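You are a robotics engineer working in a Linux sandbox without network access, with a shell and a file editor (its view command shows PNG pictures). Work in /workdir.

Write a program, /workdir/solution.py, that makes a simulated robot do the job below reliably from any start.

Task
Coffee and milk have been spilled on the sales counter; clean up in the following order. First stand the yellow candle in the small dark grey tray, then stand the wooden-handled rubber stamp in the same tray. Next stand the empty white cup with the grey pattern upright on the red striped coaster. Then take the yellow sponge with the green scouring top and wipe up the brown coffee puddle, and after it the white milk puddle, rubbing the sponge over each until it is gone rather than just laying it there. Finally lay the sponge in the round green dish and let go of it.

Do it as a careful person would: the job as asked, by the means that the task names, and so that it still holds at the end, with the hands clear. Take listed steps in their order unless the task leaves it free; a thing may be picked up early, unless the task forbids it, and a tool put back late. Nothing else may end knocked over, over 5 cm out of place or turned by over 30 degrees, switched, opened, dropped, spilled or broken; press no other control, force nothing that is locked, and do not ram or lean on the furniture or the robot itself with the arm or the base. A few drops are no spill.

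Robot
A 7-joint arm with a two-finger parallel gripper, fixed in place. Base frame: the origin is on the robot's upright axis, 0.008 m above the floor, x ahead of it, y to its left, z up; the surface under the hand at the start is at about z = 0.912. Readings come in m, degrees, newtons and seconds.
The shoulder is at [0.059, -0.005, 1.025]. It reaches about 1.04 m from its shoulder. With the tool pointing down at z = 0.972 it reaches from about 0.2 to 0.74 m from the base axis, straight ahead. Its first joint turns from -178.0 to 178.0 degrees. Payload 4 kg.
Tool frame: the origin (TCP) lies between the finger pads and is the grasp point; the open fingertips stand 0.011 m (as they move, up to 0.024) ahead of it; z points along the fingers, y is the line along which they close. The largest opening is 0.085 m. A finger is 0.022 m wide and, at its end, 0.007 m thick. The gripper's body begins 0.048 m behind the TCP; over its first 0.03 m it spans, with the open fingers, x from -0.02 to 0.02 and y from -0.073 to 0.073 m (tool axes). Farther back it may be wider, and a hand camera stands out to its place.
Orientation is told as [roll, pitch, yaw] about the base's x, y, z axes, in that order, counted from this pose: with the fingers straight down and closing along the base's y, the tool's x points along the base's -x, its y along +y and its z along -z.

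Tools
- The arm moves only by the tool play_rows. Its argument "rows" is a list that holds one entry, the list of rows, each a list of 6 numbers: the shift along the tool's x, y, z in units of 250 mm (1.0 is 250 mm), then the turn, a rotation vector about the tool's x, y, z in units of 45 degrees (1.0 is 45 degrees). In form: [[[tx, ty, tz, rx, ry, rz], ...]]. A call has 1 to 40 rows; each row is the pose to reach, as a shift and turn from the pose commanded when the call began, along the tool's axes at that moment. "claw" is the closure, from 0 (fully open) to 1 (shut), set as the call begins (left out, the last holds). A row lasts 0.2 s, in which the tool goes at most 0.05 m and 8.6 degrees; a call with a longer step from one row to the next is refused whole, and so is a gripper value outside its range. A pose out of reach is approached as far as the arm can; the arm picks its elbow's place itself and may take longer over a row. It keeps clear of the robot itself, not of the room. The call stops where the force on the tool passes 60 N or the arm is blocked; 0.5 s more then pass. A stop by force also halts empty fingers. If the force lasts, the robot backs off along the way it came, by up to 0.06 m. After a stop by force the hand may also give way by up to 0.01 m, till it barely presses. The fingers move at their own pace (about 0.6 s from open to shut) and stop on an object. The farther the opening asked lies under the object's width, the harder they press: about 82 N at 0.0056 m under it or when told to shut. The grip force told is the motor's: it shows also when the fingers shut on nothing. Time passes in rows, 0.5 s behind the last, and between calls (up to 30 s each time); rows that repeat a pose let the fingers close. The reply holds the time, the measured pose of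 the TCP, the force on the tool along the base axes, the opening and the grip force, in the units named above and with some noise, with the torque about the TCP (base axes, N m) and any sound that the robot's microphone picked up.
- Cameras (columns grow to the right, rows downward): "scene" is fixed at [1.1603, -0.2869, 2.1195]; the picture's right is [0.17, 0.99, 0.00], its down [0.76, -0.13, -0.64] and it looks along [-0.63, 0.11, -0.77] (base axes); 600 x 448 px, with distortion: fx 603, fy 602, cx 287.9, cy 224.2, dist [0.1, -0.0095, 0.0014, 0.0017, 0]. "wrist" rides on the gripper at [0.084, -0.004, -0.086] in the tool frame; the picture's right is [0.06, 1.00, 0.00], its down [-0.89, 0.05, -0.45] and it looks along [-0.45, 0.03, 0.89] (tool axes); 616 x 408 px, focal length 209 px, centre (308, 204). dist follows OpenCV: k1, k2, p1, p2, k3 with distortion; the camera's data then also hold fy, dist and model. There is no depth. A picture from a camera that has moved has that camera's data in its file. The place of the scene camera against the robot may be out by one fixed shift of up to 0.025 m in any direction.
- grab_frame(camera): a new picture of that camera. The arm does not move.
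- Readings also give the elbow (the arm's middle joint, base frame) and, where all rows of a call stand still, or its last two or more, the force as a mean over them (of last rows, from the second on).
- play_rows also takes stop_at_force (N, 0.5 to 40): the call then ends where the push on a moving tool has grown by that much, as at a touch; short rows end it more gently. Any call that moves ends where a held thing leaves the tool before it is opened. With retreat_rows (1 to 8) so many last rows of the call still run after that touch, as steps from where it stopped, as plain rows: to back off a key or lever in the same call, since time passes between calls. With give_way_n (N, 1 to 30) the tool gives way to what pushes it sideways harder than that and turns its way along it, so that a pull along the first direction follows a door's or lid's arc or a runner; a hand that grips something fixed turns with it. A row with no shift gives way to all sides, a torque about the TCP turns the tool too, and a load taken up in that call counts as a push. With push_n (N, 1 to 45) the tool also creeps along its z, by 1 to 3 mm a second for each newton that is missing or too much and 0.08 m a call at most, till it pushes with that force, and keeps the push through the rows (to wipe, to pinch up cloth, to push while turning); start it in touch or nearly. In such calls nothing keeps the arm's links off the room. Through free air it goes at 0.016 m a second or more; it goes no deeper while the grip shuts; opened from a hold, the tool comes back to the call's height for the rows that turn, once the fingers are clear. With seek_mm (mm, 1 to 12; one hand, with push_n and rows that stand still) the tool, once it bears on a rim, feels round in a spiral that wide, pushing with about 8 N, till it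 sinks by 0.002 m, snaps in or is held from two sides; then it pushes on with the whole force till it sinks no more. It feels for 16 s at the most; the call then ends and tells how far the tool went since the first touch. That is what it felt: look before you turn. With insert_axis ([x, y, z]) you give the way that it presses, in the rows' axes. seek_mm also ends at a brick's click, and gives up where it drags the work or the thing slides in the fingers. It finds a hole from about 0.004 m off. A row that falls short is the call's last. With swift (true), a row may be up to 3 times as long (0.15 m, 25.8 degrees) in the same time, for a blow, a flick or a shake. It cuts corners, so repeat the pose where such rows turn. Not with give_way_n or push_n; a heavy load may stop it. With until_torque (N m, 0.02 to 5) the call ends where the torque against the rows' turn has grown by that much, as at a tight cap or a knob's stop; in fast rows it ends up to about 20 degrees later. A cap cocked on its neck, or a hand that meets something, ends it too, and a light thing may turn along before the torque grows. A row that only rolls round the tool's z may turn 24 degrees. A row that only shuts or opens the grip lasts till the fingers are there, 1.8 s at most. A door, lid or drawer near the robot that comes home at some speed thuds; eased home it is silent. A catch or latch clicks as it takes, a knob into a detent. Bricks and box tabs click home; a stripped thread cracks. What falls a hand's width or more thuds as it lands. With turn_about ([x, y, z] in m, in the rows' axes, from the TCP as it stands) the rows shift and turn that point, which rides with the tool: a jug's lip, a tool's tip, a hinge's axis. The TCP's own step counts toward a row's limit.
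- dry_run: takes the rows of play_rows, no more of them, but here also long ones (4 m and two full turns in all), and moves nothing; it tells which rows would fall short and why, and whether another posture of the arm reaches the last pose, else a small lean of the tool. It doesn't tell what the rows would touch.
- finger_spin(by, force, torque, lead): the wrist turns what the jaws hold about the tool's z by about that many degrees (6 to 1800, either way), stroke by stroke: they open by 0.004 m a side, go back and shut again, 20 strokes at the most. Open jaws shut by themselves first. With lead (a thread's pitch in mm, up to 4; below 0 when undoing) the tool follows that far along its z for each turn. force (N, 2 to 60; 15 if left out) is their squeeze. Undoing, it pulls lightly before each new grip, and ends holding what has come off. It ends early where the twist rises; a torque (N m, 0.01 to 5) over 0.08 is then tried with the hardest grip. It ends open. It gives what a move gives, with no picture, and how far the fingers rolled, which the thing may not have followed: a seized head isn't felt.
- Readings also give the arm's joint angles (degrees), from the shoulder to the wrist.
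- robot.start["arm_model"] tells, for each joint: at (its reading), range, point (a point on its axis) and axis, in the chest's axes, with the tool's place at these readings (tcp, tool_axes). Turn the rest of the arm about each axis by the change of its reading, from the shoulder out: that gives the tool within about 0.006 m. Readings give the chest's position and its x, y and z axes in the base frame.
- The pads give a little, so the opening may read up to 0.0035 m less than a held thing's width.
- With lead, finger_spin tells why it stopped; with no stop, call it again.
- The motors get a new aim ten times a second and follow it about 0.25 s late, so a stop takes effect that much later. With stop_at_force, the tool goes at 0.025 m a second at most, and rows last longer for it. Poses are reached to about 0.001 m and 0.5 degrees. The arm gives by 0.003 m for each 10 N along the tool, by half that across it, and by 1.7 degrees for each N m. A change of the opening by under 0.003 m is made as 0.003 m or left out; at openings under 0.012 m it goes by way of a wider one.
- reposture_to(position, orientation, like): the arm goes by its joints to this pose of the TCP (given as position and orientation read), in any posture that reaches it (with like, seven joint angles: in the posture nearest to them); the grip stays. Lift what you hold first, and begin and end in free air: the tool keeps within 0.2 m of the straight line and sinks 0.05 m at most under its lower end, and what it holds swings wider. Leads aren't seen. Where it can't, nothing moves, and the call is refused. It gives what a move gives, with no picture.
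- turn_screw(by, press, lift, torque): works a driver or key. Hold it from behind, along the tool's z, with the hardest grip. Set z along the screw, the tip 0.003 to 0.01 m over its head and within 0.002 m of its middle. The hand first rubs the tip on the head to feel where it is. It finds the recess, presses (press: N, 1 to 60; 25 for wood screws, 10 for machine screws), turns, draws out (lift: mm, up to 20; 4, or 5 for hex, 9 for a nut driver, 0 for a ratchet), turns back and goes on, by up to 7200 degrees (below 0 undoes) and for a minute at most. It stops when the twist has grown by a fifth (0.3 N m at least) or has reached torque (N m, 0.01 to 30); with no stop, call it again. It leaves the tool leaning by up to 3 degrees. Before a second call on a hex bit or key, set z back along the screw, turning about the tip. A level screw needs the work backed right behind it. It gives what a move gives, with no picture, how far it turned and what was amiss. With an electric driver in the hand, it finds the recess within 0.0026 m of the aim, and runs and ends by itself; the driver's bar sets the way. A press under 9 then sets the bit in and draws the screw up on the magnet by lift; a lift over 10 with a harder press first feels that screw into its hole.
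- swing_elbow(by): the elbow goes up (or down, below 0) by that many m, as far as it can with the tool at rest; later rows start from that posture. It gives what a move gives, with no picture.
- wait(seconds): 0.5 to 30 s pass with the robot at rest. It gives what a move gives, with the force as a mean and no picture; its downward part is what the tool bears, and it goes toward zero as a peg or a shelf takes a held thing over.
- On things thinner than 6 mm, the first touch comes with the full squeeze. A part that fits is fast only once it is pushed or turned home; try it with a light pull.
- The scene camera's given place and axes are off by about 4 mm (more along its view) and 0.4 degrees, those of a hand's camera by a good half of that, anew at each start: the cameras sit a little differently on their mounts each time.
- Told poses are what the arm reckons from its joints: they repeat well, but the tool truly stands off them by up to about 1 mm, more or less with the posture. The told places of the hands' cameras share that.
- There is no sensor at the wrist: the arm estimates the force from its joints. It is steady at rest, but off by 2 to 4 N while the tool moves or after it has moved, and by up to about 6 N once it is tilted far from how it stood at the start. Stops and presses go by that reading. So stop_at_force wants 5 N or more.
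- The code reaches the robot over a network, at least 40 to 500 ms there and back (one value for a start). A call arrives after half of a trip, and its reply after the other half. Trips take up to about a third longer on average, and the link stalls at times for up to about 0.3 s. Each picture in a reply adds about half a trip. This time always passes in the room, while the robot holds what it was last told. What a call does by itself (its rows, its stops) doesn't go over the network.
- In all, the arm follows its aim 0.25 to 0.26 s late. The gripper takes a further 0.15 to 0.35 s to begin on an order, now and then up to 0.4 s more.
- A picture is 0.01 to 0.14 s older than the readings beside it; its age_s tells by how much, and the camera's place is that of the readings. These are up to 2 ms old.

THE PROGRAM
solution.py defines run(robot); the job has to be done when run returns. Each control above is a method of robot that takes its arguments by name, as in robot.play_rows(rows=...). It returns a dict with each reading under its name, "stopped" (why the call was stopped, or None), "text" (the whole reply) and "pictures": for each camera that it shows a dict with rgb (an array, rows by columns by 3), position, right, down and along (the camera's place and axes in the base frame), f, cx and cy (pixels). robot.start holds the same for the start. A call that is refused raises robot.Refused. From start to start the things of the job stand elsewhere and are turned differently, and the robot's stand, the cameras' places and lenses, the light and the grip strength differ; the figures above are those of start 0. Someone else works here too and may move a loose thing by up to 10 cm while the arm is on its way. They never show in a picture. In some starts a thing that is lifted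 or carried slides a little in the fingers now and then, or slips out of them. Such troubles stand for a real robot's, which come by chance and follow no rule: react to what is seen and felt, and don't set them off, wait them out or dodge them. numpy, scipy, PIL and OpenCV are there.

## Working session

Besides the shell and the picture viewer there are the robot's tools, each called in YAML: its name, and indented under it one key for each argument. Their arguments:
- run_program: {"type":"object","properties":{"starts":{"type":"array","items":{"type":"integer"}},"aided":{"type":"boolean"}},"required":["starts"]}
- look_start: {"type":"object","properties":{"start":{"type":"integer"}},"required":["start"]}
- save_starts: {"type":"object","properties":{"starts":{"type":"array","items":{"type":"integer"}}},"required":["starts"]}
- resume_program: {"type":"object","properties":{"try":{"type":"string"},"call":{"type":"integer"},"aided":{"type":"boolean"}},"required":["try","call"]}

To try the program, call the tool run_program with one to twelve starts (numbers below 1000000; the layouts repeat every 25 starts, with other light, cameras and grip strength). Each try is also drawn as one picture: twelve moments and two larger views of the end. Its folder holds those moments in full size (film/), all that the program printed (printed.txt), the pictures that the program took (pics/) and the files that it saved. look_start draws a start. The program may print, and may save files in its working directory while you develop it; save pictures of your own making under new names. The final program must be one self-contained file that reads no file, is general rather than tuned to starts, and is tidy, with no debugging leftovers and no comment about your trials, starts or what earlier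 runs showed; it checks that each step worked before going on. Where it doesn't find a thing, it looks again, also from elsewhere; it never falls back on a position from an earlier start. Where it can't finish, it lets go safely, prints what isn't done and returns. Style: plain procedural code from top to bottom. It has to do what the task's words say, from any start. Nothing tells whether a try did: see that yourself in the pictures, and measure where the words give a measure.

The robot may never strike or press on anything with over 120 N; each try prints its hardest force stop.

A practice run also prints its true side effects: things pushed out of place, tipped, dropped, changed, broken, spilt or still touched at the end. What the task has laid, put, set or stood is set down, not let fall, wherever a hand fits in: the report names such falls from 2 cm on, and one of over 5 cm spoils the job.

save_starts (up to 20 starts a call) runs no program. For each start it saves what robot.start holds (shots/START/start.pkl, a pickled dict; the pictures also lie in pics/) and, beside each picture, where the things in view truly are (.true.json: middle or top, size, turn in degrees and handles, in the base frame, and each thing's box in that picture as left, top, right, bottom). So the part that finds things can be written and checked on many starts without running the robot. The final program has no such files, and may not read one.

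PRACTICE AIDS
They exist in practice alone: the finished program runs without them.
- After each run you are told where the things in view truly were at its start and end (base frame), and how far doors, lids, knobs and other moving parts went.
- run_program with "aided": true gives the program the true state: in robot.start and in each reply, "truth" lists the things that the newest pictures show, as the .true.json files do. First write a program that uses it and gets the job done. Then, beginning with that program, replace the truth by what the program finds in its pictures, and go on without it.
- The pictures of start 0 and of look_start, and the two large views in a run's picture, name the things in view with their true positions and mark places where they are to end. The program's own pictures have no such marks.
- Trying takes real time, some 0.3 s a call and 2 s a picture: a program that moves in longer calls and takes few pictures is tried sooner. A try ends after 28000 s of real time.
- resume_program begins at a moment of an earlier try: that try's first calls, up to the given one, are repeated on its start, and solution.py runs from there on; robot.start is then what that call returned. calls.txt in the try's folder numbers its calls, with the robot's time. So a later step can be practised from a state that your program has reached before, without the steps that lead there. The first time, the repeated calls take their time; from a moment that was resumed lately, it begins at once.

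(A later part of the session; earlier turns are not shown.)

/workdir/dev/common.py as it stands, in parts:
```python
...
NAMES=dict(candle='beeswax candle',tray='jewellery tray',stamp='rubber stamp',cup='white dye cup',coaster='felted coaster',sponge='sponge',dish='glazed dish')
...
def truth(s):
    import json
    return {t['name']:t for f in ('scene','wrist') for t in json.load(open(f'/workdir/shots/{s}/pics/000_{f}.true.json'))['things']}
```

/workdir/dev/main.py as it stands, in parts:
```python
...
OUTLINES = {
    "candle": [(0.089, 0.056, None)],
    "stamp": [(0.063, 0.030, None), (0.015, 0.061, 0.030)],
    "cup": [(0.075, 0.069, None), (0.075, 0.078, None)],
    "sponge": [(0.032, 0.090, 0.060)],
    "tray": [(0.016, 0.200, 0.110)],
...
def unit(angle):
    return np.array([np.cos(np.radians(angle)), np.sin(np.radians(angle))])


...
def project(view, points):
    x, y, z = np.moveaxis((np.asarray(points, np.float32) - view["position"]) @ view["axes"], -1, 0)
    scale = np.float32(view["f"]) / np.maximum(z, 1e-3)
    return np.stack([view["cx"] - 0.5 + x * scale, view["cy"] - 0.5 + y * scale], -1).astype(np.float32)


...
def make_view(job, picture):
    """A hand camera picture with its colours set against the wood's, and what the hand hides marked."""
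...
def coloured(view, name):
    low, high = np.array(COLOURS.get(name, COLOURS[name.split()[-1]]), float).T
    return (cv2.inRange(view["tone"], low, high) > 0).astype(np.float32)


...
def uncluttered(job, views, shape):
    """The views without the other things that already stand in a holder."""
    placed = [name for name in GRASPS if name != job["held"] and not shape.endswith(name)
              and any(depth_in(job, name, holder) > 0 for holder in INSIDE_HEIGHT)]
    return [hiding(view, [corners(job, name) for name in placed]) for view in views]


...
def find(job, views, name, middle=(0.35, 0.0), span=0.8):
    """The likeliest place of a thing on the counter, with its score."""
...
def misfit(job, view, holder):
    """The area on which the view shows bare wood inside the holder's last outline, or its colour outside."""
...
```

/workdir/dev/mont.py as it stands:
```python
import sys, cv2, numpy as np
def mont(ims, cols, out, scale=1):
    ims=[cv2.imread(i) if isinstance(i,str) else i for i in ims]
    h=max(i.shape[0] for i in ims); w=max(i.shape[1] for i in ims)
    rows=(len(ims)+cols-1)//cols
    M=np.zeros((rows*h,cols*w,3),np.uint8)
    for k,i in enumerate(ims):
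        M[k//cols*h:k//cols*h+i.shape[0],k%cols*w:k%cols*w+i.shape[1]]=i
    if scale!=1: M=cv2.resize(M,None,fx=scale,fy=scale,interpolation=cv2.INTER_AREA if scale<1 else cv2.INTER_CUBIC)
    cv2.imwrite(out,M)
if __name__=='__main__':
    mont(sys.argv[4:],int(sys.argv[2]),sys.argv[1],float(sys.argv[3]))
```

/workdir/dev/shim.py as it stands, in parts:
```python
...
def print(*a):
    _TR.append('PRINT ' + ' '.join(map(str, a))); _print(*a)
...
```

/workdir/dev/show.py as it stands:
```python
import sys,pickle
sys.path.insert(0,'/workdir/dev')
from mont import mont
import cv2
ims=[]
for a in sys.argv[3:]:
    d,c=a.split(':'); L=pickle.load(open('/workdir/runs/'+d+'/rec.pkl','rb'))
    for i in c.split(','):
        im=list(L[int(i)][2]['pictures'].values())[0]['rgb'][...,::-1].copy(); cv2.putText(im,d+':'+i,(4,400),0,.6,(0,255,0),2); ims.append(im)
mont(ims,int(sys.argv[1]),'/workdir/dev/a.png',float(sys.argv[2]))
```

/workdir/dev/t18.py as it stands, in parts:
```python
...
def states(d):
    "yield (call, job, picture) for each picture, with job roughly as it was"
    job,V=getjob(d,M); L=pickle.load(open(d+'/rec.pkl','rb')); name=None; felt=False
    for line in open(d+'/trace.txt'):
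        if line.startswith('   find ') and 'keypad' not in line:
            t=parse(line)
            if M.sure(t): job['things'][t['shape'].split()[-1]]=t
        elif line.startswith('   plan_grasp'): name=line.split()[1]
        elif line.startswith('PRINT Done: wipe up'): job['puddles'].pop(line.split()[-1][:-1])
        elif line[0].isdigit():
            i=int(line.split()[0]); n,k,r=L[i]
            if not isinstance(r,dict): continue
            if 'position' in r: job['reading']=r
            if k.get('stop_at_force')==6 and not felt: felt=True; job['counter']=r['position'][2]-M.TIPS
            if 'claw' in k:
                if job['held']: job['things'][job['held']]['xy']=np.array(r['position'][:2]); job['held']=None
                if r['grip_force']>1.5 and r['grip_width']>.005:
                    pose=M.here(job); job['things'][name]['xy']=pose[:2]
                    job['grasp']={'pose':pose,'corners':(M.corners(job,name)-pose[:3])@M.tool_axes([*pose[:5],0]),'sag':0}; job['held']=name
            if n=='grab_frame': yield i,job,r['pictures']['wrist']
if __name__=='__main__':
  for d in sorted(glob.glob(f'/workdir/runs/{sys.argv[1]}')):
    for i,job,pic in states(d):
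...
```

```bash
cd /workdir && grep -n -A22 'plan_grasp cup' runs/019_start35/trace.txt | cut -c1-200; echo; grep -A200 'Done: find the milk' runs/019_start35/trace.txt | cut -c1-220 | grep -v push_n
```

```text
115:   plan_grasp cup coaster -> {cost=0.622 pose=[0.527, 0.241, 0.978, 87.296, 20.0, 0.0]}
116-80 play {claw=0.000} t188.8 [0.427,0.19,1.14] [0,25,-152] F[-2.5,-0.5,-1.8] w0.0851 g0.1  
117-81 play {} t191.4 [0.528,0.241,1.049] [0,20,-93] F[-2.8,-1.9,-0.3] w0.0851 g0.1  
118-82 grab {camera=wrist}
119-   refine cup -> {shape=cup xy=[0.53, 0.246] yaw=0.000 scale=1.000 score=0.549}
120-83 play {stop_at_force=9} t195.9 [0.529,0.245,0.977] [0,20,-92] F[-0.1,-1.7,-0.1] w0.0851 g0.1  
121-84 play {claw=0.247} t197.6 [0.529,0.245,0.978] [0,20,-92] F[0.7,-0.9,2.4] w0.0747 g72.5  
122-   plan_release cup -> (0.000,[0.406, 0.528, 0.984, 56.763, 20.0, 0.0])
123-85 play {} t205.3 [0.406,0.528,1.007] [0,20,-123] F[-0.1,-1.2,-1.7] w0.0722 g76.0  
124-86 grab {camera=wrist}
125-   misfit coaster -> 0.000
126-87 play {stop_at_force=6} t207.0 [0.407,0.528,1.004] [0,20,-123] F[-1.5,-0.4,1.7] w0.0722 g76.0 stopped in row 5: the force on the tool changed by as much as was aske 
127-88 play {stop_at_force=6} t208.6 [0.407,0.528,1.004] [0,20,-123] F[-1.4,-0.1,1.9] w0.0722 g76.1 stopped in row 5: the force on the tool changed by as much as was aske 
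128-89 play {claw=0.000} t210.3 [0.407,0.528,1.004] [0,20,-123] F[-1.0,-0.2,0.8] w0.0847 g0.0  
129-90 play {} t212.1 [0.407,0.528,1.069] [0,20,-123] F[-0.9,0.0,-0.9] w0.0847 g0.1  
130-91 play {} t213.9 [0.335,0.419,1.131] [0,29,-123] F[-1.0,-0.2,-0.1] w0.0847 g0.0  
131-92 grab {camera=wrist}
132-   find cup -> {shape=cup xy=[0.404, 0.519] yaw=0.000 scale=1.000 score=0.502}
133-93 play {} t215.4 [0.336,0.42,1.132] [0,29,-123] F[-0.6,-0.5,0.0] w0.0847 g0.1  
134-94 grab {camera=wrist}
135-   find coaster -> {shape=coaster xy=[0.404, 0.51] yaw=84.500 scale=1.000 score=0.162}
136-95 play {} t217.5 [0.275,0.459,1.131] [0,29,-123] F[-1.2,-2.0,-1.1] w0.0847 g0.0  
137-96 grab {camera=wrist}

PRINT Done: find the milk.
109 play {} t236.0 [0.334,0.419,1.132] [0,29,-123] F[-0.1,-0.9,-1.1] w0.0847 g0.0  
110 grab {camera=wrist}
   find coaster -> {shape=coaster xy=[0.406, 0.514] yaw=81.500 scale=1.000 score=0.158}
111 play {} t238.3 [0.276,0.458,1.132] [0,29,-124] F[-1.6,-1.8,0.3] w0.0847 g0.0  
112 grab {camera=wrist}
   find coaster -> {shape=coaster xy=[0.406, 0.528] yaw=84.500 scale=1.000 score=0.424}
113 play {} t241.1 [0.325,0.281,1.143] [0,24,-133] F[-1.2,0.1,1.0] w0.0847 g0.1  
114 grab {camera=wrist}
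   find dish -> {shape=dish xy=[0.4, 0.362] yaw=0.000 scale=1.000 score=0.531}
115 play {} t243.4 [0.334,0.413,1.132] [0,28,-124] F[-1.2,-1.1,0.1] w0.0847 g0.1  
116 grab {camera=wrist}
   find cup -> {shape=cup xy=[0.404, 0.519] yaw=0.000 scale=1.000 score=0.522}
117 play {} t246.7 [0.31,0.116,1.157] [0,14,-155] F[-1.2,-0.4,0.1] w0.0847 g0.0  
118 grab {camera=wrist}
   find sponge -> {shape=sponge xy=[0.372, 0.146] yaw=84.500 scale=1.000 score=0.597}
   plan_grasp sponge dish -> {cost=0.157 pose=[0.372, 0.146, 0.948, 84.5, 0.0, 0.0]}
119 play {claw=0.082} t249.1 [0.31,0.117,1.157] [0,14,-155] F[-1.2,-0.4,0.1] w0.0781 g0.0  
120 play {} t252.1 [0.372,0.146,1.018] [0,0,-95] F[-0.2,0.0,1.4] w0.0781 g0.1  
121 grab {camera=wrist}
   refine sponge -> {shape=sponge xy=[0.374, 0.15] yaw=84.500 scale=1.000 score=0.555}
122 play {stop_at_force=9} t256.8 [0.374,0.149,0.948] [0,0,-95] F[-0.5,-0.3,0.6] w0.0781 g0.0  
123 play {claw=0.529} t258.8 [0.374,0.149,0.951] [0,0,-96] F[-1.1,-0.2,4.4] w0.0407 g8.2  
   plan_strokes coffee -> list5
124 play {} t265.8 [0.385,0.012,0.967] [0,0,107] F[-0.3,0.6,0.2] w0.0407 g6.0  
125 play {} t270.5 [0.422,-0.164,0.968] [0,0,10] F[-0.7,-0.2,0.1] w0.0407 g5.9  
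126 play {} t271.3 [0.422,-0.162,0.965] [0,0,10] F[-0.4,-0.8,0.0] w0.0407 g5.8  
127 play {stop_at_force=6} t274.2 [0.423,-0.163,0.952] [0,0,10] F[-0.8,-1.0,4.0] w0.0407 g7.2 stopped in row 12: the force on the tool changed by as much as was ask 
128 play {stop_at_force=6} t276.3 [0.423,-0.163,0.949] [0,0,10] F[-1.5,-0.8,7.2] w0.0407 g8.0 stopped in row 7: the force on the tool changed by as much as was aske 
129 play {stop_at_force=6} t278.1 [0.423,-0.163,0.948] [0,0,10] F[-0.9,-0.5,7.0] w0.0407 g8.5 stopped in row 6: the force on the tool changed by as much as was aske 
140 play {} t313.4 [0.422,-0.165,0.984] [-1,0,10] F[-0.5,-0.3,0.2] w0.0407 g5.9  
141 play {} t316.1 [0.447,-0.243,0.966] [0,0,10] F[-1.2,-0.5,-0.8] w0.0407 g6.4  
142 grab {camera=wrist}
   residue coffee -> []
   residue coffee -> []
PRINT Done: wipe up the coffee.
   plan_strokes milk -> list6
143 play {} t323.3 [0.418,0.031,0.969] [0,0,33] F[-0.9,-0.5,0.6] w0.0407 g6.0  
144 play {} t324.0 [0.418,0.03,0.964] [0,0,33] F[-1.0,-1.2,0.0] w0.0407 g6.4  
145 play {stop_at_force=6} t327.0 [0.418,0.03,0.952] [0,0,33] F[0.8,0.1,4.0] w0.0407 g7.4 stopped in row 12: the force on the tool changed by as much as was ask 
146 play {stop_at_force=6} t328.8 [0.418,0.03,0.95] [0,0,33] F[-2.0,-0.5,4.4] w0.0407 g7.4 stopped in row 6: the force on the tool changed by as much as was aske 
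147 play {stop_at_force=6} t330.5 [0.419,0.03,0.948] [0,0,33] F[-2.1,0.5,6.5] w0.0407 g8.8 stopped in row 6: the force on the tool changed by as much as was aske 
148 play {stop_at_force=6} t332.1 [0.419,0.03,0.948] [0,0,33] F[-3.0,0.2,9.5] w0.0407 g8.4 stopped in row 5: the force on the tool changed by as much as was aske 
161 play {} t375.3 [0.417,0.028,0.984] [0,0,33] F[-0.3,-0.8,-1.4] w0.0407 g5.6  
162 play {} t380.4 [0.384,0.139,0.966] [0,0,168] F[-0.7,-1.0,0.1] w0.0407 g6.3  
163 grab {camera=wrist}
   residue milk -> []
   residue milk -> []
PRINT Done: wipe up the milk.
   plan_release sponge -> (0.000,[0.4, 0.362, 0.955, 46.795, 0.0, 0.0])
164 play {} t386.6 [0.4,0.363,0.997] [0,0,-133] F[-2.0,-0.6,-1.7] w0.0407 g5.6  
165 grab {camera=wrist}
   misfit dish -> 0.001
166 play {} t389.9 [0.471,0.261,0.998] [0,0,-133] F[-1.6,-0.8,-0.3] w0.0407 g6.5  
167 grab {camera=wrist}
   find dish -> {shape=dish xy=[0.412, 0.35] yaw=0.000 scale=1.000 score=0.382}
168 play {} t395.4 [0.52,0.342,0.997] [0,0,-88] F[-0.6,-0.7,-0.1] w0.0407 g6.1  
169 grab {camera=wrist}
   find dish -> {shape=dish xy=[0.416, 0.364] yaw=0.000 scale=1.000 score=0.383}
   plan_release sponge -> (0.000,[0.416, 0.364, 0.955, 45.637, 0.0, 0.0])
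170 play {} t400.2 [0.416,0.363,0.998] [0,0,-134] F[-1.2,-0.1,0.4] w0.0407 g5.6  
171 grab {camera=wrist}
   misfit dish -> 0.002
172 play {} t403.5 [0.485,0.262,0.997] [0,0,-134] F[-1.4,0.2,0.2] w0.0407 g5.7  
173 grab {camera=wrist}
   find dish -> {shape=dish xy=[0.414, 0.348] yaw=0.000 scale=1.000 score=0.356}
174 play {} t408.8 [0.392,0.245,0.998] [0,0,-179] F[-1.8,-0.9,-0.4] w0.0407 g5.4  
175 grab {camera=wrist}
   find dish -> {shape=dish xy=[0.426, 0.334] yaw=0.000 scale=1.000 score=0.323}
   plan_release sponge -> (0.000,[0.426, 0.334, 0.955, 42.383, 0.0, 0.0])
176 play {} t413.1 [0.426,0.334,0.996] [0,0,-138] F[-1.5,-0.7,0.2] w0.0407 g6.4  
177 grab {camera=wrist}
   misfit dish -> 0.005
178 play {} t416.6 [0.514,0.248,0.998] [0,0,-123] F[-0.2,-0.2,0.2] w0.0407 g6.2  
179 grab {camera=wrist}
   find dish -> {shape=dish xy=[0.41, 0.364] yaw=0.000 scale=1.000 score=0.347}
180 play {} t420.9 [0.428,0.212,0.997] [0,0,-167] F[-0.3,0.4,0.2] w0.0407 g6.1  
181 grab {camera=wrist}
   find dish -> {shape=dish xy=[0.41, 0.362] yaw=0.000 scale=1.000 score=0.345}
PRINT Trouble: the dish does not stay where it was seen.
182 play {} t425.8 [0.373,0.148,0.967] [0,0,-95] F[-1.5,0.3,-1.0] w0.0407 g5.9  
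183 play {stop_at_force=6} t428.9 [0.374,0.148,0.953] [0,0,-96] F[-1.5,-0.7,3.8] w0.0407 g7.5 stopped in row 12: the force on the tool changed by as much as was ask 
184 play {stop_at_force=6} t430.9 [0.374,0.149,0.95] [0,0,-96] F[-0.3,-1.1,4.8] w0.0407 g8.1 stopped in row 7: the force on the tool changed by as much as was aske 
185 play {stop_at_force=6} t432.6 [0.374,0.149,0.949] [0,0,-96] F[-1.8,-2.0,7.1] w0.0407 g8.5 stopped in row 5: the force on the tool changed by as much as was aske 
186 play {claw=0.082} t435.4 [0.374,0.149,0.95] [0,0,-96] F[-0.9,0.1,-0.1] w0.0781 g0.1  
187 play {} t437.1 [0.373,0.149,1.012] [0,0,-96] F[-1.5,0.0,0.2] w0.0781 g0.1  
188 play {claw=0.081} t438.5 [0.373,0.149,1.012] [0,0,-96] F[-1.1,0.7,0.3] w0.0781 g0.0  
189 play {} t439.9 [0.373,0.149,1.066] [0,0,-96] F[-0.4,0.5,0.5] w0.0781 g0.0  
190 play {} t442.6 [0.334,0.42,1.131] [0,29,-123] F[-2.0,-2.3,-0.6] w0.0781 g0.0  
191 grab {camera=wrist}
   find coaster -> {shape=coaster xy=[0.404, 0.512] yaw=84.500 scale=1.000 score=0.167}
192 play {} t444.8 [0.277,0.458,1.132] [0,29,-123] F[-0.9,0.7,-0.1] w0.0781 g0.0  
193 grab {camera=wrist}
   find coaster -> {shape=coaster xy=[0.406, 0.528] yaw=84.500 scale=1.000 score=0.433}
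194 play {} t447.6 [0.333,0.281,1.142] [0,24,-134] F[-1.5,-0.1,-0.6] w0.0781 g0.1  
195 grab {camera=wrist}
   find dish -> {shape=dish xy=[0.4, 0.362] yaw=0.000 scale=1.000 score=0.504}
196 play {} t449.9 [0.333,0.413,1.132] [0,28,-123] F[-1.5,-0.3,1.4] w0.0781 g0.0  
197 grab {camera=wrist}
   find cup -> {shape=cup xy=[0.404, 0.519] yaw=0.000 scale=1.000 score=0.530}
198 play {} t453.0 [0.31,0.119,1.157] [0,14,-155] F[-0.3,-0.7,-1.3] w0.0781 g0.0  
199 grab {camera=wrist}
   find sponge -> {shape=sponge xy=[0.376, 0.145] yaw=84.500 scale=1.000 score=0.575}
   plan_grasp sponge dish -> {cost=0.159 pose=[0.376, 0.145, 0.948, 84.5, 0.0, 0.0]}
200 play {claw=0.082} t455.0 [0.31,0.119,1.157] [0,14,-155] F[-0.3,-0.9,-1.2] w0.0781 g0.0  
201 play {} t458.0 [0.376,0.144,1.018] [0,0,-96] F[0.2,0.5,0.5] w0.0781 g0.1  
202 grab {camera=wrist}
   refine sponge -> {shape=sponge xy=[0.376, 0.151] yaw=86.000 scale=1.000 score=0.576}
203 play {stop_at_force=9} t462.6 [0.376,0.15,0.949] [0,0,-96] F[0.3,-0.5,1.0] w0.0781 g0.0  
204 play {claw=0.529} t464.6 [0.377,0.15,0.951] [0,0,-96] F[-1.3,-1.4,5.9] w0.0407 g7.0  
   plan_release sponge -> (0.000,[0.4, 0.362, 0.955, 46.795, 0.0, 0.0])
205 play {} t470.0 [0.4,0.362,0.994] [0,0,-133] F[-0.9,-0.8,-0.7] w0.0403 g5.8  
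206 grab {camera=wrist}
   misfit dish -> 0.000
207 play {stop_at_force=6} t476.4 [0.4,0.362,0.957] [0,0,-133] F[-1.3,-0.5,3.8] w0.0407 g6.9 stopped in row 28: the force on the tool changed by as much as was ask 
208 play {stop_at_force=6} t478.8 [0.4,0.362,0.954] [0,0,-133] F[-1.7,-0.5,5.8] w0.0407 g8.0 stopped in row 9: the force on the tool changed by as much as was aske 
209 play {stop_at_force=6} t480.7 [0.401,0.362,0.953] [0,0,-133] F[-1.1,-1.0,6.5] w0.0407 g8.6 stopped in row 7: the force on the tool changed by as much as was aske 
210 play {claw=0.082} t483.1 [0.401,0.362,0.953] [0,0,-133] F[-1.1,-0.8,1.1] w0.0781 g0.1  
211 play {} t484.9 [0.4,0.361,1.016] [0,0,-133] F[-2.2,-0.5,0.3] w0.0781 g0.1  
212 play {} t486.9 [0.325,0.282,1.142] [0,24,-134] F[0.1,0.2,0.1] w0.0781 g0.1  
213 grab {camera=wrist}
   find sponge -> {shape=sponge xy=[0.399, 0.358] yaw=47.000 scale=1.000 score=0.541}
214 play {} t488.7 [0.324,0.282,1.141] [0,24,-134] F[-1.2,0.7,-0.7] w0.0781 g0.1  
215 grab {camera=wrist}
   find dish -> {shape=dish xy=[0.4, 0.362] yaw=0.000 scale=1.000 score=0.518}
PRINT Done: lay the sponge in the dish.
216 play {} t490.7 [0.332,0.412,1.132] [0,28,-124] F[-1.0,-1.3,0.4] w0.0781 g0.0  
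217 grab {camera=wrist}
   find cup -> {shape=cup xy=[0.404, 0.519] yaw=0.000 scale=1.000 score=0.504}
218 play {} t492.2 [0.336,0.42,1.132] [0,29,-123] F[-1.1,-0.6,0.0] w0.0781 g0.1  
219 grab {camera=wrist}
   find coaster -> {shape=coaster xy=[0.404, 0.51] yaw=84.500 scale=1.000 score=0.163}
220 play {} t494.6 [0.276,0.458,1.131] [0,29,-123] F[0.2,0.5,0.4] w0.0781 g0.1  
221 grab {camera=wrist}
   find coaster -> {shape=coaster xy=[0.406, 0.528] yaw=84.500 scale=1.000 score=0.431}
PRINT Done: check the cup again.
222 play {} t501.9 [0.355,-0.385,1.134] [0,28,128] F[-0.3,0.4,-1.6] w0.0781 g0.1  
223 repo {} t505.7 [0.356,-0.385,1.133] [0,28,128] F[-1.4,0.0,-0.5] w0.0781 g0.1  
224 grab {camera=wrist}
   find candle -> {shape=candle xy=[0.434, -0.485] yaw=0.000 scale=1.000 score=0.566}
225 play {} t507.2 [0.366,-0.351,1.135] [0,28,131] F[-0.7,-1.1,0.6] w0.0781 g0.0  
226 grab {camera=wrist}
   find tray -> {shape=tray xy=[0.448, -0.444] yaw=76.500 scale=0.930 score=0.444}
PRINT Done: check the candle again.
227 play {} t511.0 [0.373,-0.318,1.137] [0,26,134] F[-1.3,-0.1,-0.9] w0.0781 g0.0  
228 grab {camera=wrist}
   find stamp -> {shape=stamp xy=[0.456, -0.404] yaw=154.500 scale=1.000 score=0.437}
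229 play {} t515.2 [0.366,-0.351,1.135] [0,27,131] F[-0.5,-1.3,-0.6] w0.0781 g0.1  
230 grab {camera=wrist}
   find tray -> {shape=tray xy=[0.448, -0.444] yaw=76.500 scale=0.930 score=0.441}
PRINT Done: check the stamp again.
231 play {} t519.6 [0.291,-0.263,1.176] [0,10,131] F[-1.8,-0.4,-1.1] w0.0781 g0.1  
```

```bash
cd /workdir && python3 dev/show.py 3 1 019_start35:114,165,167,169,173,206
```

```text
(no output)
```

View /workdir/dev/a.png

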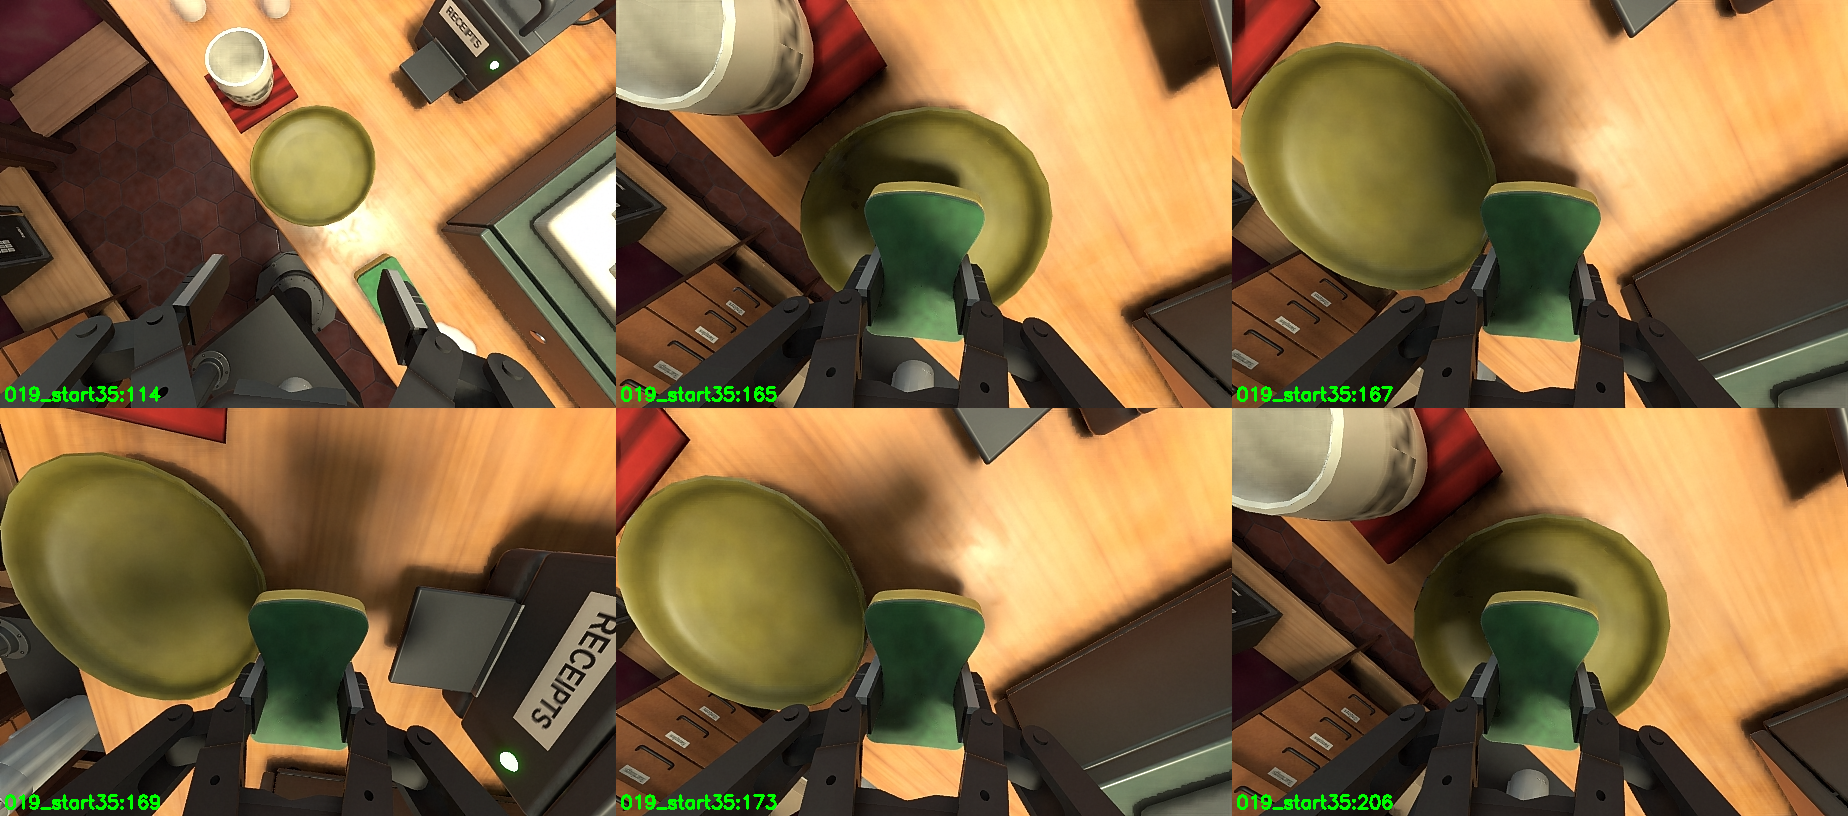

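```bash
cd /workdir/dev && cat > t21.py <<'EOF'
from t18 import *
ims=[]
d,c=sys.argv[2].split(':'); c=list(map(int,c.split(','))); h=sys.argv[1]
for i,job,pic in states('/workdir/runs/'+d):
    if i not in c: continue
    v=M.make_view(job,pic); u=M.uncluttered(job,[v],h)[0]
    im=(pic['rgb'][...,::-1]*(0.5+0.5*u['seen'][...,None])).astype(np.uint8).copy()
    hh,l,w=M.OUTLINES[h][-1]; t=job['things'][h]; l=l*t['scale']
    if w is None: P=np.array([[*t['xy']+l/2*M.unit(a),job['counter']+hh] for a in range(0,360,10)])
    else: P=np.array([[*t['xy']+l/2*a*M.unit(t['yaw'])+w*t['scale']/2*b*M.unit(t['yaw']+90),job['counter']+hh] for a,b in((1,1),(1,-1),(-1,-1),(-1,1))])
    cv2.polylines(im,[M.project(v,P).round().astype(np.int32)],True,(0,255,0),1)
    print(i,job['counter'],job['wood'],M.misfit(job,v,h),M.find(job,[v],h,t['xy'],0.14),pic.get('age_s'),pic['position'],job['reading']['position'])
    cv2.putText(im,d+':'+str(i),(4,400),0,.6,(0,255,0),2); ims.append(im)
    ims.append((np.dstack([M.coloured(v,'wood'),M.coloured(v,h),1-u['seen']])*255).astype(np.uint8))
mont(ims,4,'/workdir/dev/a.png',0.8)
EOF
python3 t21.py dish 019_start35:114,165,167,206
```

```text
114 0.9163 [np.float32(31.1548), np.float32(0.57662594), np.float32(0.99503964)] 0.0015822005 {'shape': 'dish', 'xy': array([0.40000001, 0.36199999]), 'yaw': np.float64(0.0), 'scale': 1.0, 'score': np.float64(0.5311189293861389)} 0.034 [0.3564 0.3092 1.2494] [0.3248, 0.2812, 1.1428]
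165 0.9163 [np.float32(32.789444), np.float32(0.5746903), np.float32(0.99798197)] 0.0006748114 {'shape': 'dish', 'xy': array([0.40000001, 0.36000001]), 'yaw': np.float64(0.0), 'scale': 1.0, 'score': np.float64(0.31696438789367676)} 0.027 [0.4585 0.4187 1.0781] [0.3998, 0.3626, 0.9973]
167 0.9163 [np.float32(30.275002), np.float32(0.5734178), np.float32(0.99333644)] 0.0 {'shape': 'dish', 'xy': array([0.412     , 0.34999999]), 'yaw': np.float64(0.0), 'scale': 1.0, 'score': np.float64(0.3835345208644867)} 0.043 [0.5297 0.318  1.0789] [0.4711, 0.2608, 0.9979]
206 0.9163 [np.float32(31.037405), np.float32(0.5739747), np.float32(0.9794994)] 0.0 {'shape': 'dish', 'xy': array([0.40000001, 0.35800001]), 'yaw': np.float64(0.0), 'scale': 1.0, 'score': np.float64(0.31454938650131226)} 0.02 [0.4585 0.4181 1.0753] [0.3997, 0.362, 0.9944]
```

View /workdir/dev/a.png

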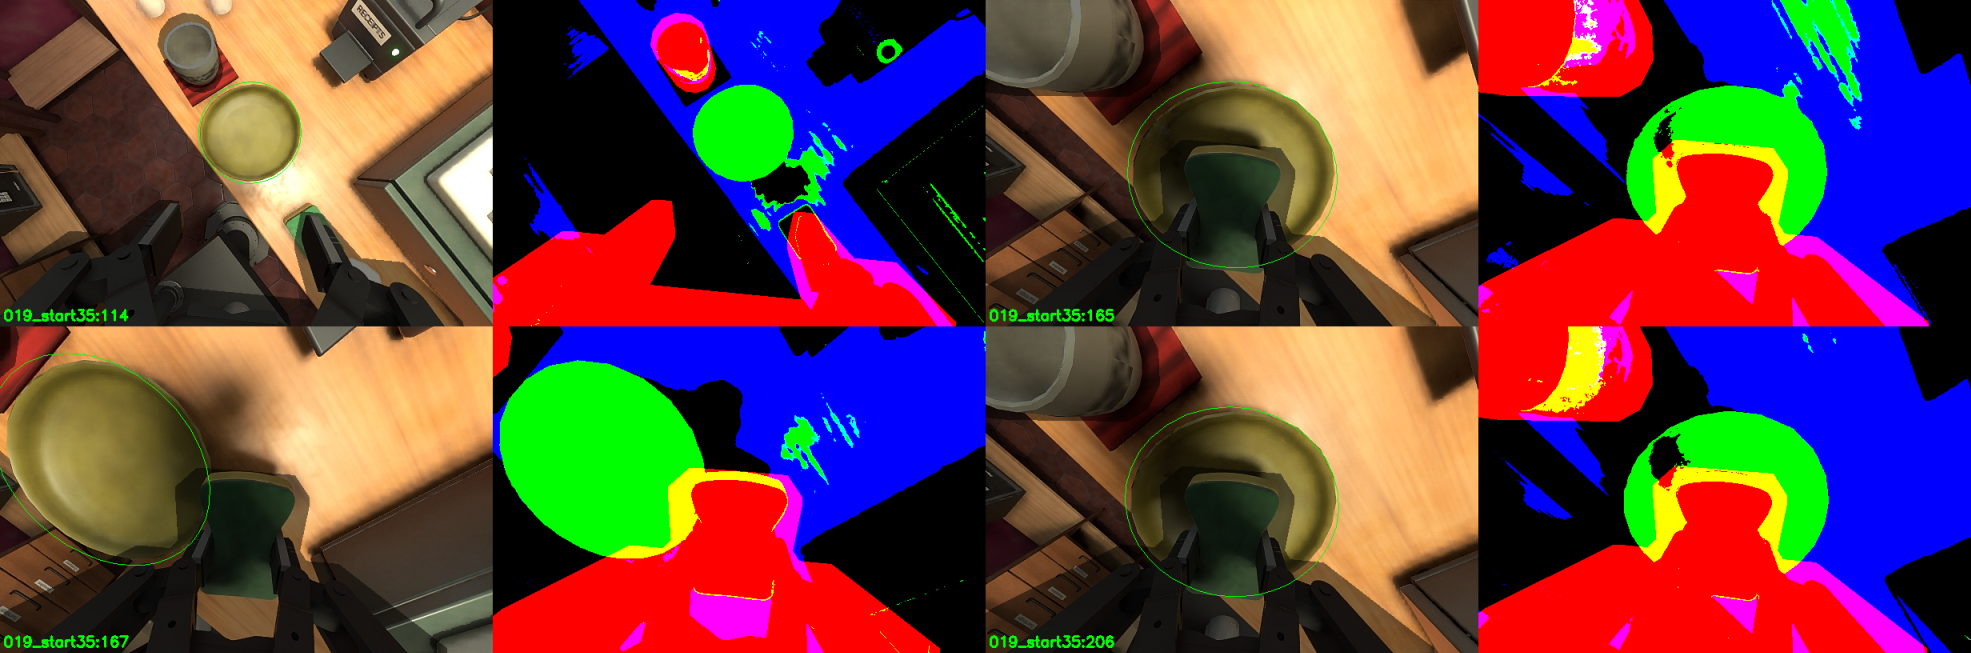

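```bash
cd /workdir/dev && python3 - <<'EOF'
from common import *
import os
for s in sorted(os.listdir('/workdir/shots'),key=int):
    T=truth(s)
    print(s,' '.join(f"{k}:{T[n].get('size')}" for k,n in NAMES.items() if n in T and k in('dish','coaster','tray','sponge')))
EOF
cut -c1-200 ../runs/019_start47/trace.txt | sed -n 25,95p
```

```text
0 tray:[0.185, 0.102, 0.015] coaster:[0.11, 0.11, 0.006] sponge:None dish:[0.182, 0.182, 0.03]
1 tray:[0.195, 0.107, 0.016] coaster:[0.11, 0.11, 0.006] sponge:None dish:[0.182, 0.182, 0.03]
2 tray:[0.215, 0.118, 0.017] coaster:[0.11, 0.11, 0.006] sponge:None dish:[0.182, 0.182, 0.03]
3 tray:[0.216, 0.119, 0.017] coaster:[0.11, 0.11, 0.006] sponge:None dish:[0.182, 0.182, 0.03]
4 tray:[0.216, 0.119, 0.017] coaster:[0.11, 0.11, 0.006] sponge:None dish:[0.182, 0.182, 0.03]
5 tray:[0.185, 0.102, 0.015] coaster:[0.11, 0.11, 0.006] sponge:None dish:[0.182, 0.182, 0.03]
6 tray:[0.203, 0.112, 0.016] coaster:[0.11, 0.11, 0.006] sponge:None dish:[0.182, 0.182, 0.03]
7 tray:[0.196, 0.108, 0.016] coaster:[0.11, 0.11, 0.006] sponge:None dish:[0.182, 0.182, 0.03]
8 tray:[0.206, 0.113, 0.016] coaster:[0.11, 0.11, 0.006] sponge:None dish:[0.182, 0.182, 0.03]
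9 tray:[0.185, 0.102, 0.015] coaster:[0.11, 0.11, 0.006] sponge:None dish:[0.182, 0.182, 0.03]
10 tray:[0.192, 0.106, 0.015] coaster:[0.11, 0.11, 0.006] sponge:None dish:[0.182, 0.182, 0.03]
11 tray:[0.202, 0.111, 0.016] coaster:[0.11, 0.11, 0.006] sponge:None dish:[0.182, 0.182, 0.03]
12 tray:[0.216, 0.119, 0.017] coaster:[0.11, 0.11, 0.006] sponge:None dish:[0.182, 0.182, 0.03]
13 tray:[0.216, 0.119, 0.017] coaster:[0.11, 0.11, 0.006] sponge:None dish:[0.182, 0.182, 0.03]
14 tray:[0.189, 0.104, 0.015] coaster:[0.11, 0.11, 0.006] sponge:None dish:[0.182, 0.182, 0.03]
15 tray:[0.205, 0.113, 0.016] coaster:[0.11, 0.11, 0.006] sponge:None dish:[0.182, 0.182, 0.03]
16 tray:[0.203, 0.112, 0.016] coaster:[0.11, 0.11, 0.006] sponge:None dish:[0.182, 0.182, 0.03]
17 tray:[0.186, 0.102, 0.015] coaster:[0.11, 0.11, 0.006] sponge:None dish:[0.182, 0.182, 0.03]
18 tray:[0.209, 0.115, 0.017] coaster:[0.11, 0.11, 0.006] sponge:None dish:[0.182, 0.182, 0.03]
19 tray:[0.192, 0.106, 0.015] coaster:[0.11, 0.11, 0.006] sponge:None dish:[0.182, 0.182, 0.03]
20 tray:[0.186, 0.102, 0.015] coaster:[0.11, 0.11, 0.006] sponge:None dish:[0.182, 0.182, 0.03]
21 tray:[0.192, 0.106, 0.015] coaster:[0.11, 0.11, 0.006] sponge:None dish:[0.182, 0.182, 0.03]
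22 tray:[0.206, 0.113, 0.016] coaster:[0.11, 0.11, 0.006] sponge:None dish:[0.182, 0.182, 0.03]
23 tray:[0.198, 0.109, 0.016] coaster:[0.11, 0.11, 0.006] sponge:None dish:[0.182, 0.182, 0.03]
24 tray:[0.213, 0.117, 0.017] coaster:[0.11, 0.11, 0.006] sponge:None dish:[0.182, 0.182, 0.03]
25 tray:[0.185, 0.102, 0.015] coaster:[0.11, 0.11, 0.006] sponge:None dish:[0.182, 0.182, 0.03]
26 tray:[0.195, 0.107, 0.016] coaster:[0.11, 0.11, 0.006] sponge:None dish:[0.182, 0.182, 0.03]
27 tray:[0.215, 0.118, 0.017] coaster:[0.11, 0.11, 0.006] sponge:None dish:[0.182, 0.182, 0.03]
28 tray:[0.216, 0.119, 0.017] coaster:[0.11, 0.11, 0.006] sponge:None dish:[0.182, 0.182, 0.03]
29 tray:[0.216, 0.119, 0.017] coaster:[0.11, 0.11, 0.006] sponge:None dish:[0.182, 0.182, 0.03]
25 grab {camera=wrist}
   counter_height  -> 0.919
   find keypad -> {shape=keypad xy=[0.542, -0.372] yaw=49.500 scale=1.000 score=0.448}
   find tray -> {shape=tray xy=[1.036, 0.152] yaw=49.500 scale=1.000 score=0.451}
   find coaster -> {shape=coaster xy=[0.684, 0.184] yaw=50.000 scale=1.000 score=0.508}
   find dish -> {shape=dish xy=[0.61, 0.04] yaw=0.000 scale=1.000 score=0.525}
   find candle -> {shape=candle xy=[0.189, -0.405] yaw=0.000 scale=1.000 score=0.574}
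   find stamp -> {shape=stamp xy=[0.265, -0.516] yaw=10.000 scale=1.000 score=0.383}
   find cup -> {shape=cup xy=[1.029, 0.164] yaw=0.000 scale=1.000 score=0.190}
   find sponge -> {shape=sponge xy=[0.426, -0.074] yaw=94.500 scale=1.000 score=0.532}
   find_puddle coffee -> arr(361, 361)
   find_puddle milk -> arr(361, 361)
26 play {claw=0.647} t66.1 [0.177,0.435,1.25] [0,27,-105] F[-0.9,-2.8,0.5] w0.0304 g0.2  
27 play {} t72.0 [0.354,-0.206,1.044] [0,0,-155] F[-0.9,-1.1,-0.2] w0.0304 g0.0  
28 play {stop_at_force=9} t76.4 [0.356,-0.204,0.952] [0,0,-154] F[-1.9,-0.5,-0.2] w0.0304 g0.1  
29 play {stop_at_force=6} t79.6 [0.356,-0.205,0.937] [0,0,-154] F[-0.7,-1.5,0.8] w0.0304 g0.0 stopped in row 13: the force on the tool changed by as much as was ask 
30 play {stop_at_force=6} t81.0 [0.356,-0.205,0.937] [0,0,-154] F[-0.7,-0.1,-0.4] w0.0304 g0.0 stopped in row 4: the force on the tool changed by as much as was aske 
31 play {} t82.4 [0.355,-0.204,1.042] [0,0,-154] F[-2.5,-1.1,-1.8] w0.0304 g0.1  
PRINT Done: look the counter over.
32 play {} t87.8 [0.859,0.12,1.112] [0,35,-171] F[0.7,-1.1,-0.2] w0.0304 g0.1  
33 grab {camera=wrist}
   find tray -> {shape=tray xy=[1.052, 0.142] yaw=48.000 scale=1.030 score=0.387}
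34 play {} t96.7 [0.846,0.19,1.114] [0,35,-171] F[0.1,-2.7,2.2] w0.0304 g0.1  
35 grab {camera=wrist}
   find tray -> {shape=tray xy=[1.05, 0.144] yaw=48.000 scale=1.000 score=0.420}
36 play {} t109.5 [0.221,-0.406,1.136] [0,26,112] F[-1.2,-0.1,-2.7] w0.0304 g0.1  
37 repo {} t113.6 [0.222,-0.405,1.136] [0,26,112] F[-0.9,-2.0,-1.3] w0.0304 g0.1  
38 grab {camera=wrist}
   find stamp -> {shape=stamp xy=[0.265, -0.516] yaw=11.500 scale=1.000 score=0.279}
39 play {} t129.6 [0.859,0.134,1.119] [0,35,-170] F[-0.1,0.3,-0.1] w0.0304 g0.1  
40 grab {camera=wrist}
   find cup -> {shape=cup xy=[1.036, 0.18] yaw=0.000 scale=1.000 score=0.166}
41 play {} t133.0 [0.848,0.203,1.115] [0,35,-170] F[-0.9,-2.8,0.0] w0.0304 g0.0  
42 grab {camera=wrist}
   find cup -> {shape=cup xy=[1.24, 0.162] yaw=0.000 scale=1.000 score=0.130}
43 play {} t137.0 [0.871,0.067,1.114] [0,35,-170] F[-0.9,-3.5,0.7] w0.0304 g0.1  
44 grab {camera=wrist}
   find cup -> {shape=cup xy=[1.245, 0.17] yaw=0.000 scale=1.000 score=0.138}
   find lying cup -> {shape=lying cup xy=[0.883, 0.092] yaw=114.000 scale=1.000 score=0.025}
45 play {} t145.8 [0.175,0.434,1.248] [0,27,-105] F[-0.5,-1.6,-0.3] w0.0304 g0.0  
46 grab {camera=wrist}
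47 play {} t147.8 [0.226,0.286,1.22] [0,10,-120] F[-1.5,-0.8,-2.1] w0.0304 g0.0  
48 grab {camera=wrist}
49 play {} t149.9 [0.379,0.319,1.249] [0,27,-135] F[-1.0,-0.7,1.4] w0.0304 g0.2  
50 grab {camera=wrist}
51 play {} t152.0 [0.345,0.165,1.22] [0,10,-150] F[0.3,-1.2,-1.0] w0.0304 g0.0  
52 grab {camera=wrist}
53 play {} t154.3 [0.496,0.117,1.25] [0,27,-165] F[-2.0,-0.8,-1.7] w0.0304 g0.0  
54 grab {camera=wrist}
55 play {} t156.5 [0.389,0.0,1.22] [0,10,180] F[-1.9,-0.6,0.9] w0.0304 g0.1  
56 grab {camera=wrist}
57 play {} t158.8 [0.495,-0.117,1.249] [0,27,165] F[0.0,-1.1,-0.5] w0.0304 g0.0  
58 grab {camera=wrist}
59 play {} t160.8 [0.345,-0.164,1.221] [0,10,150] F[-2.7,-1.0,0.0] w0.0304 g0.1  
60 grab {camera=wrist}
61 play {} t163.1 [0.379,-0.319,1.25] [0,27,135] F[-2.4,-1.7,-1.3] w0.0304 g0.0  
62 grab {camera=wrist}
63 play {} t165.4 [0.226,-0.284,1.22] [0,10,120] F[-0.2,-0.8,-0.8] w0.0304 g0.1  
64 grab {camera=wrist}
65 play {} t167.6 [0.175,-0.436,1.249] [0,26,105] F[0.7,-1.1,-1.7] w0.0304 g0.1  
66 grab {camera=wrist}
   find cup -> {shape=cup xy=[-0.119, -0.765] yaw=0.000 scale=1.000 score=0.167}
   find lying cup -> {shape=lying cup xy=[0.916, 0.389] yaw=144.000 scale=1.000 score=0.110}
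67 play {} t180.5 [-0.084,-0.62,1.115] [0,35,77] F[-2.4,-0.7,-2.1] w0.0304 g0.0  
68 repo {} t182.1 [-0.085,-0.618,1.116] [0,35,77] F[-1.0,-2.6,-0.9] w0.0304 g0.0  
69 grab {camera=wrist}
   find cup -> {shape=cup xy=[-0.155, -0.779] yaw=0.000 scale=1.000 score=0.125}
70 play {} t184.3 [-0.016,-0.635,1.115] [0,34,77] F[-1.4,-2.4,-2.3] w0.0304 g0.0  
71 grab {camera=wrist}
   find cup -> {shape=cup xy=[-0.146, -0.784] yaw=0.000 scale=1.000 score=0.129}
72 play {} t187.7 [-0.154,-0.603,1.116] [0,35,77] F[-1.3,-2.7,-1.0] w0.0304 g0.0  
```

```bash
cd /workdir && python3 dev/show.py 3 1 019_start47:5,9,13,15,17,33
```

```text
Traceback (most recent call last):
  File "/workdir/dev/show.py", line 9, in <module>
    im=list(L[int(i)][2]['pictures'].values())[0]['rgb'][...,::-1].copy(); cv2.putText(im,d+':'+i,(4,400),0,.6,(0,255,0),2); ims.append(im)
       ~~~~~~~~~~~~~~~~~~~~~~~~~~~~~~~~~~~~~~~^^^
IndexError: list index out of range
```

View /workdir/dev/a.png

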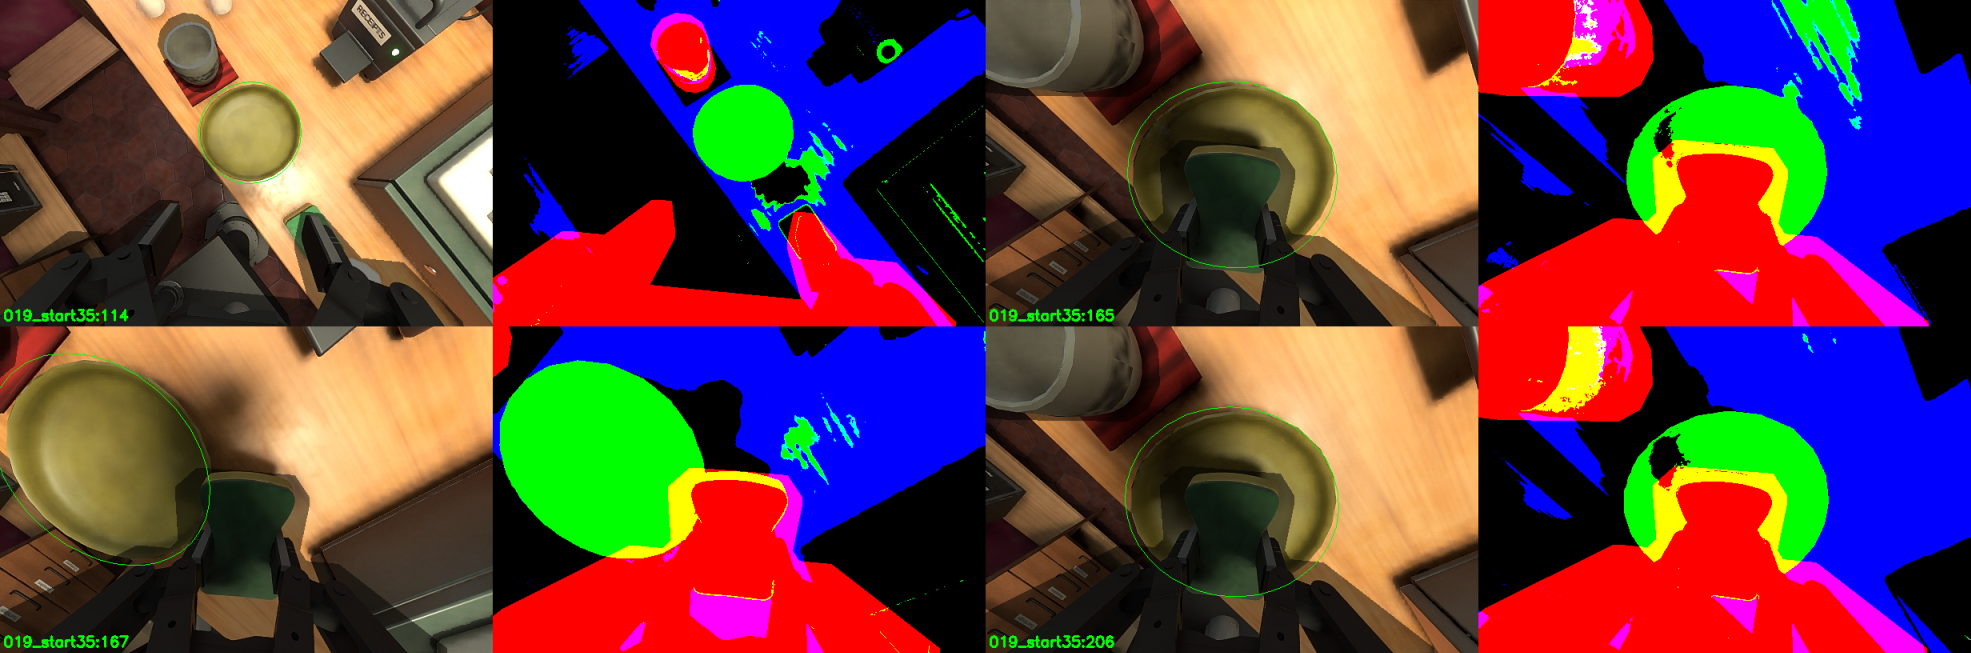

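```bash
cd /workdir && head -12 runs/019_start47/trace.txt | cut -c1-160; python3 dev/show.py 3 1 019_start47:7,9,13,15,17,33
```

```text
1 play {claw=0.000} t1.2 [0.228,-0.299,1.2] [0,0,0] F[1.1,0.6,-0.5] w0.0851 g0.0  
2 repo {} t8.0 [0.255,-0.349,1.25] [0,25,119] F[-0.5,-2.2,-3.0] w0.0851 g0.1  
3 play {} t9.7 [0.177,-0.435,1.25] [0,27,105] F[-1.9,-1.9,-1.5] w0.0851 g0.0  
4 grab {camera=wrist}
5 play {} t11.7 [0.226,-0.285,1.221] [0,10,120] F[-2.3,-0.6,-0.2] w0.0851 g0.1  
6 grab {camera=wrist}
7 play {} t13.8 [0.378,-0.318,1.249] [0,27,135] F[-0.9,-2.0,-0.8] w0.0851 g0.1  
8 grab {camera=wrist}
9 play {} t15.8 [0.345,-0.165,1.22] [0,10,150] F[-1.9,-0.7,-1.2] w0.0851 g0.1  
10 grab {camera=wrist}
11 play {} t18.1 [0.495,-0.116,1.251] [0,27,165] F[-2.5,-1.2,0.1] w0.0851 g0.0  
12 grab {camera=wrist}Traceback (most recent call last):
  File "/workdir/dev/show.py", line 9, in <module>
    im=list(L[int(i)][2]['pictures'].values())[0]['rgb'][...,::-1].copy(); cv2.putText(im,d+':'+i,(4,400),0,.6,(0,255,0),2); ims.append(im)
       ~~~~~~~~~~~~~~~~~~~~~~~~~~~~~~~~~~~~~~~^^^
IndexError: list index out of range
```

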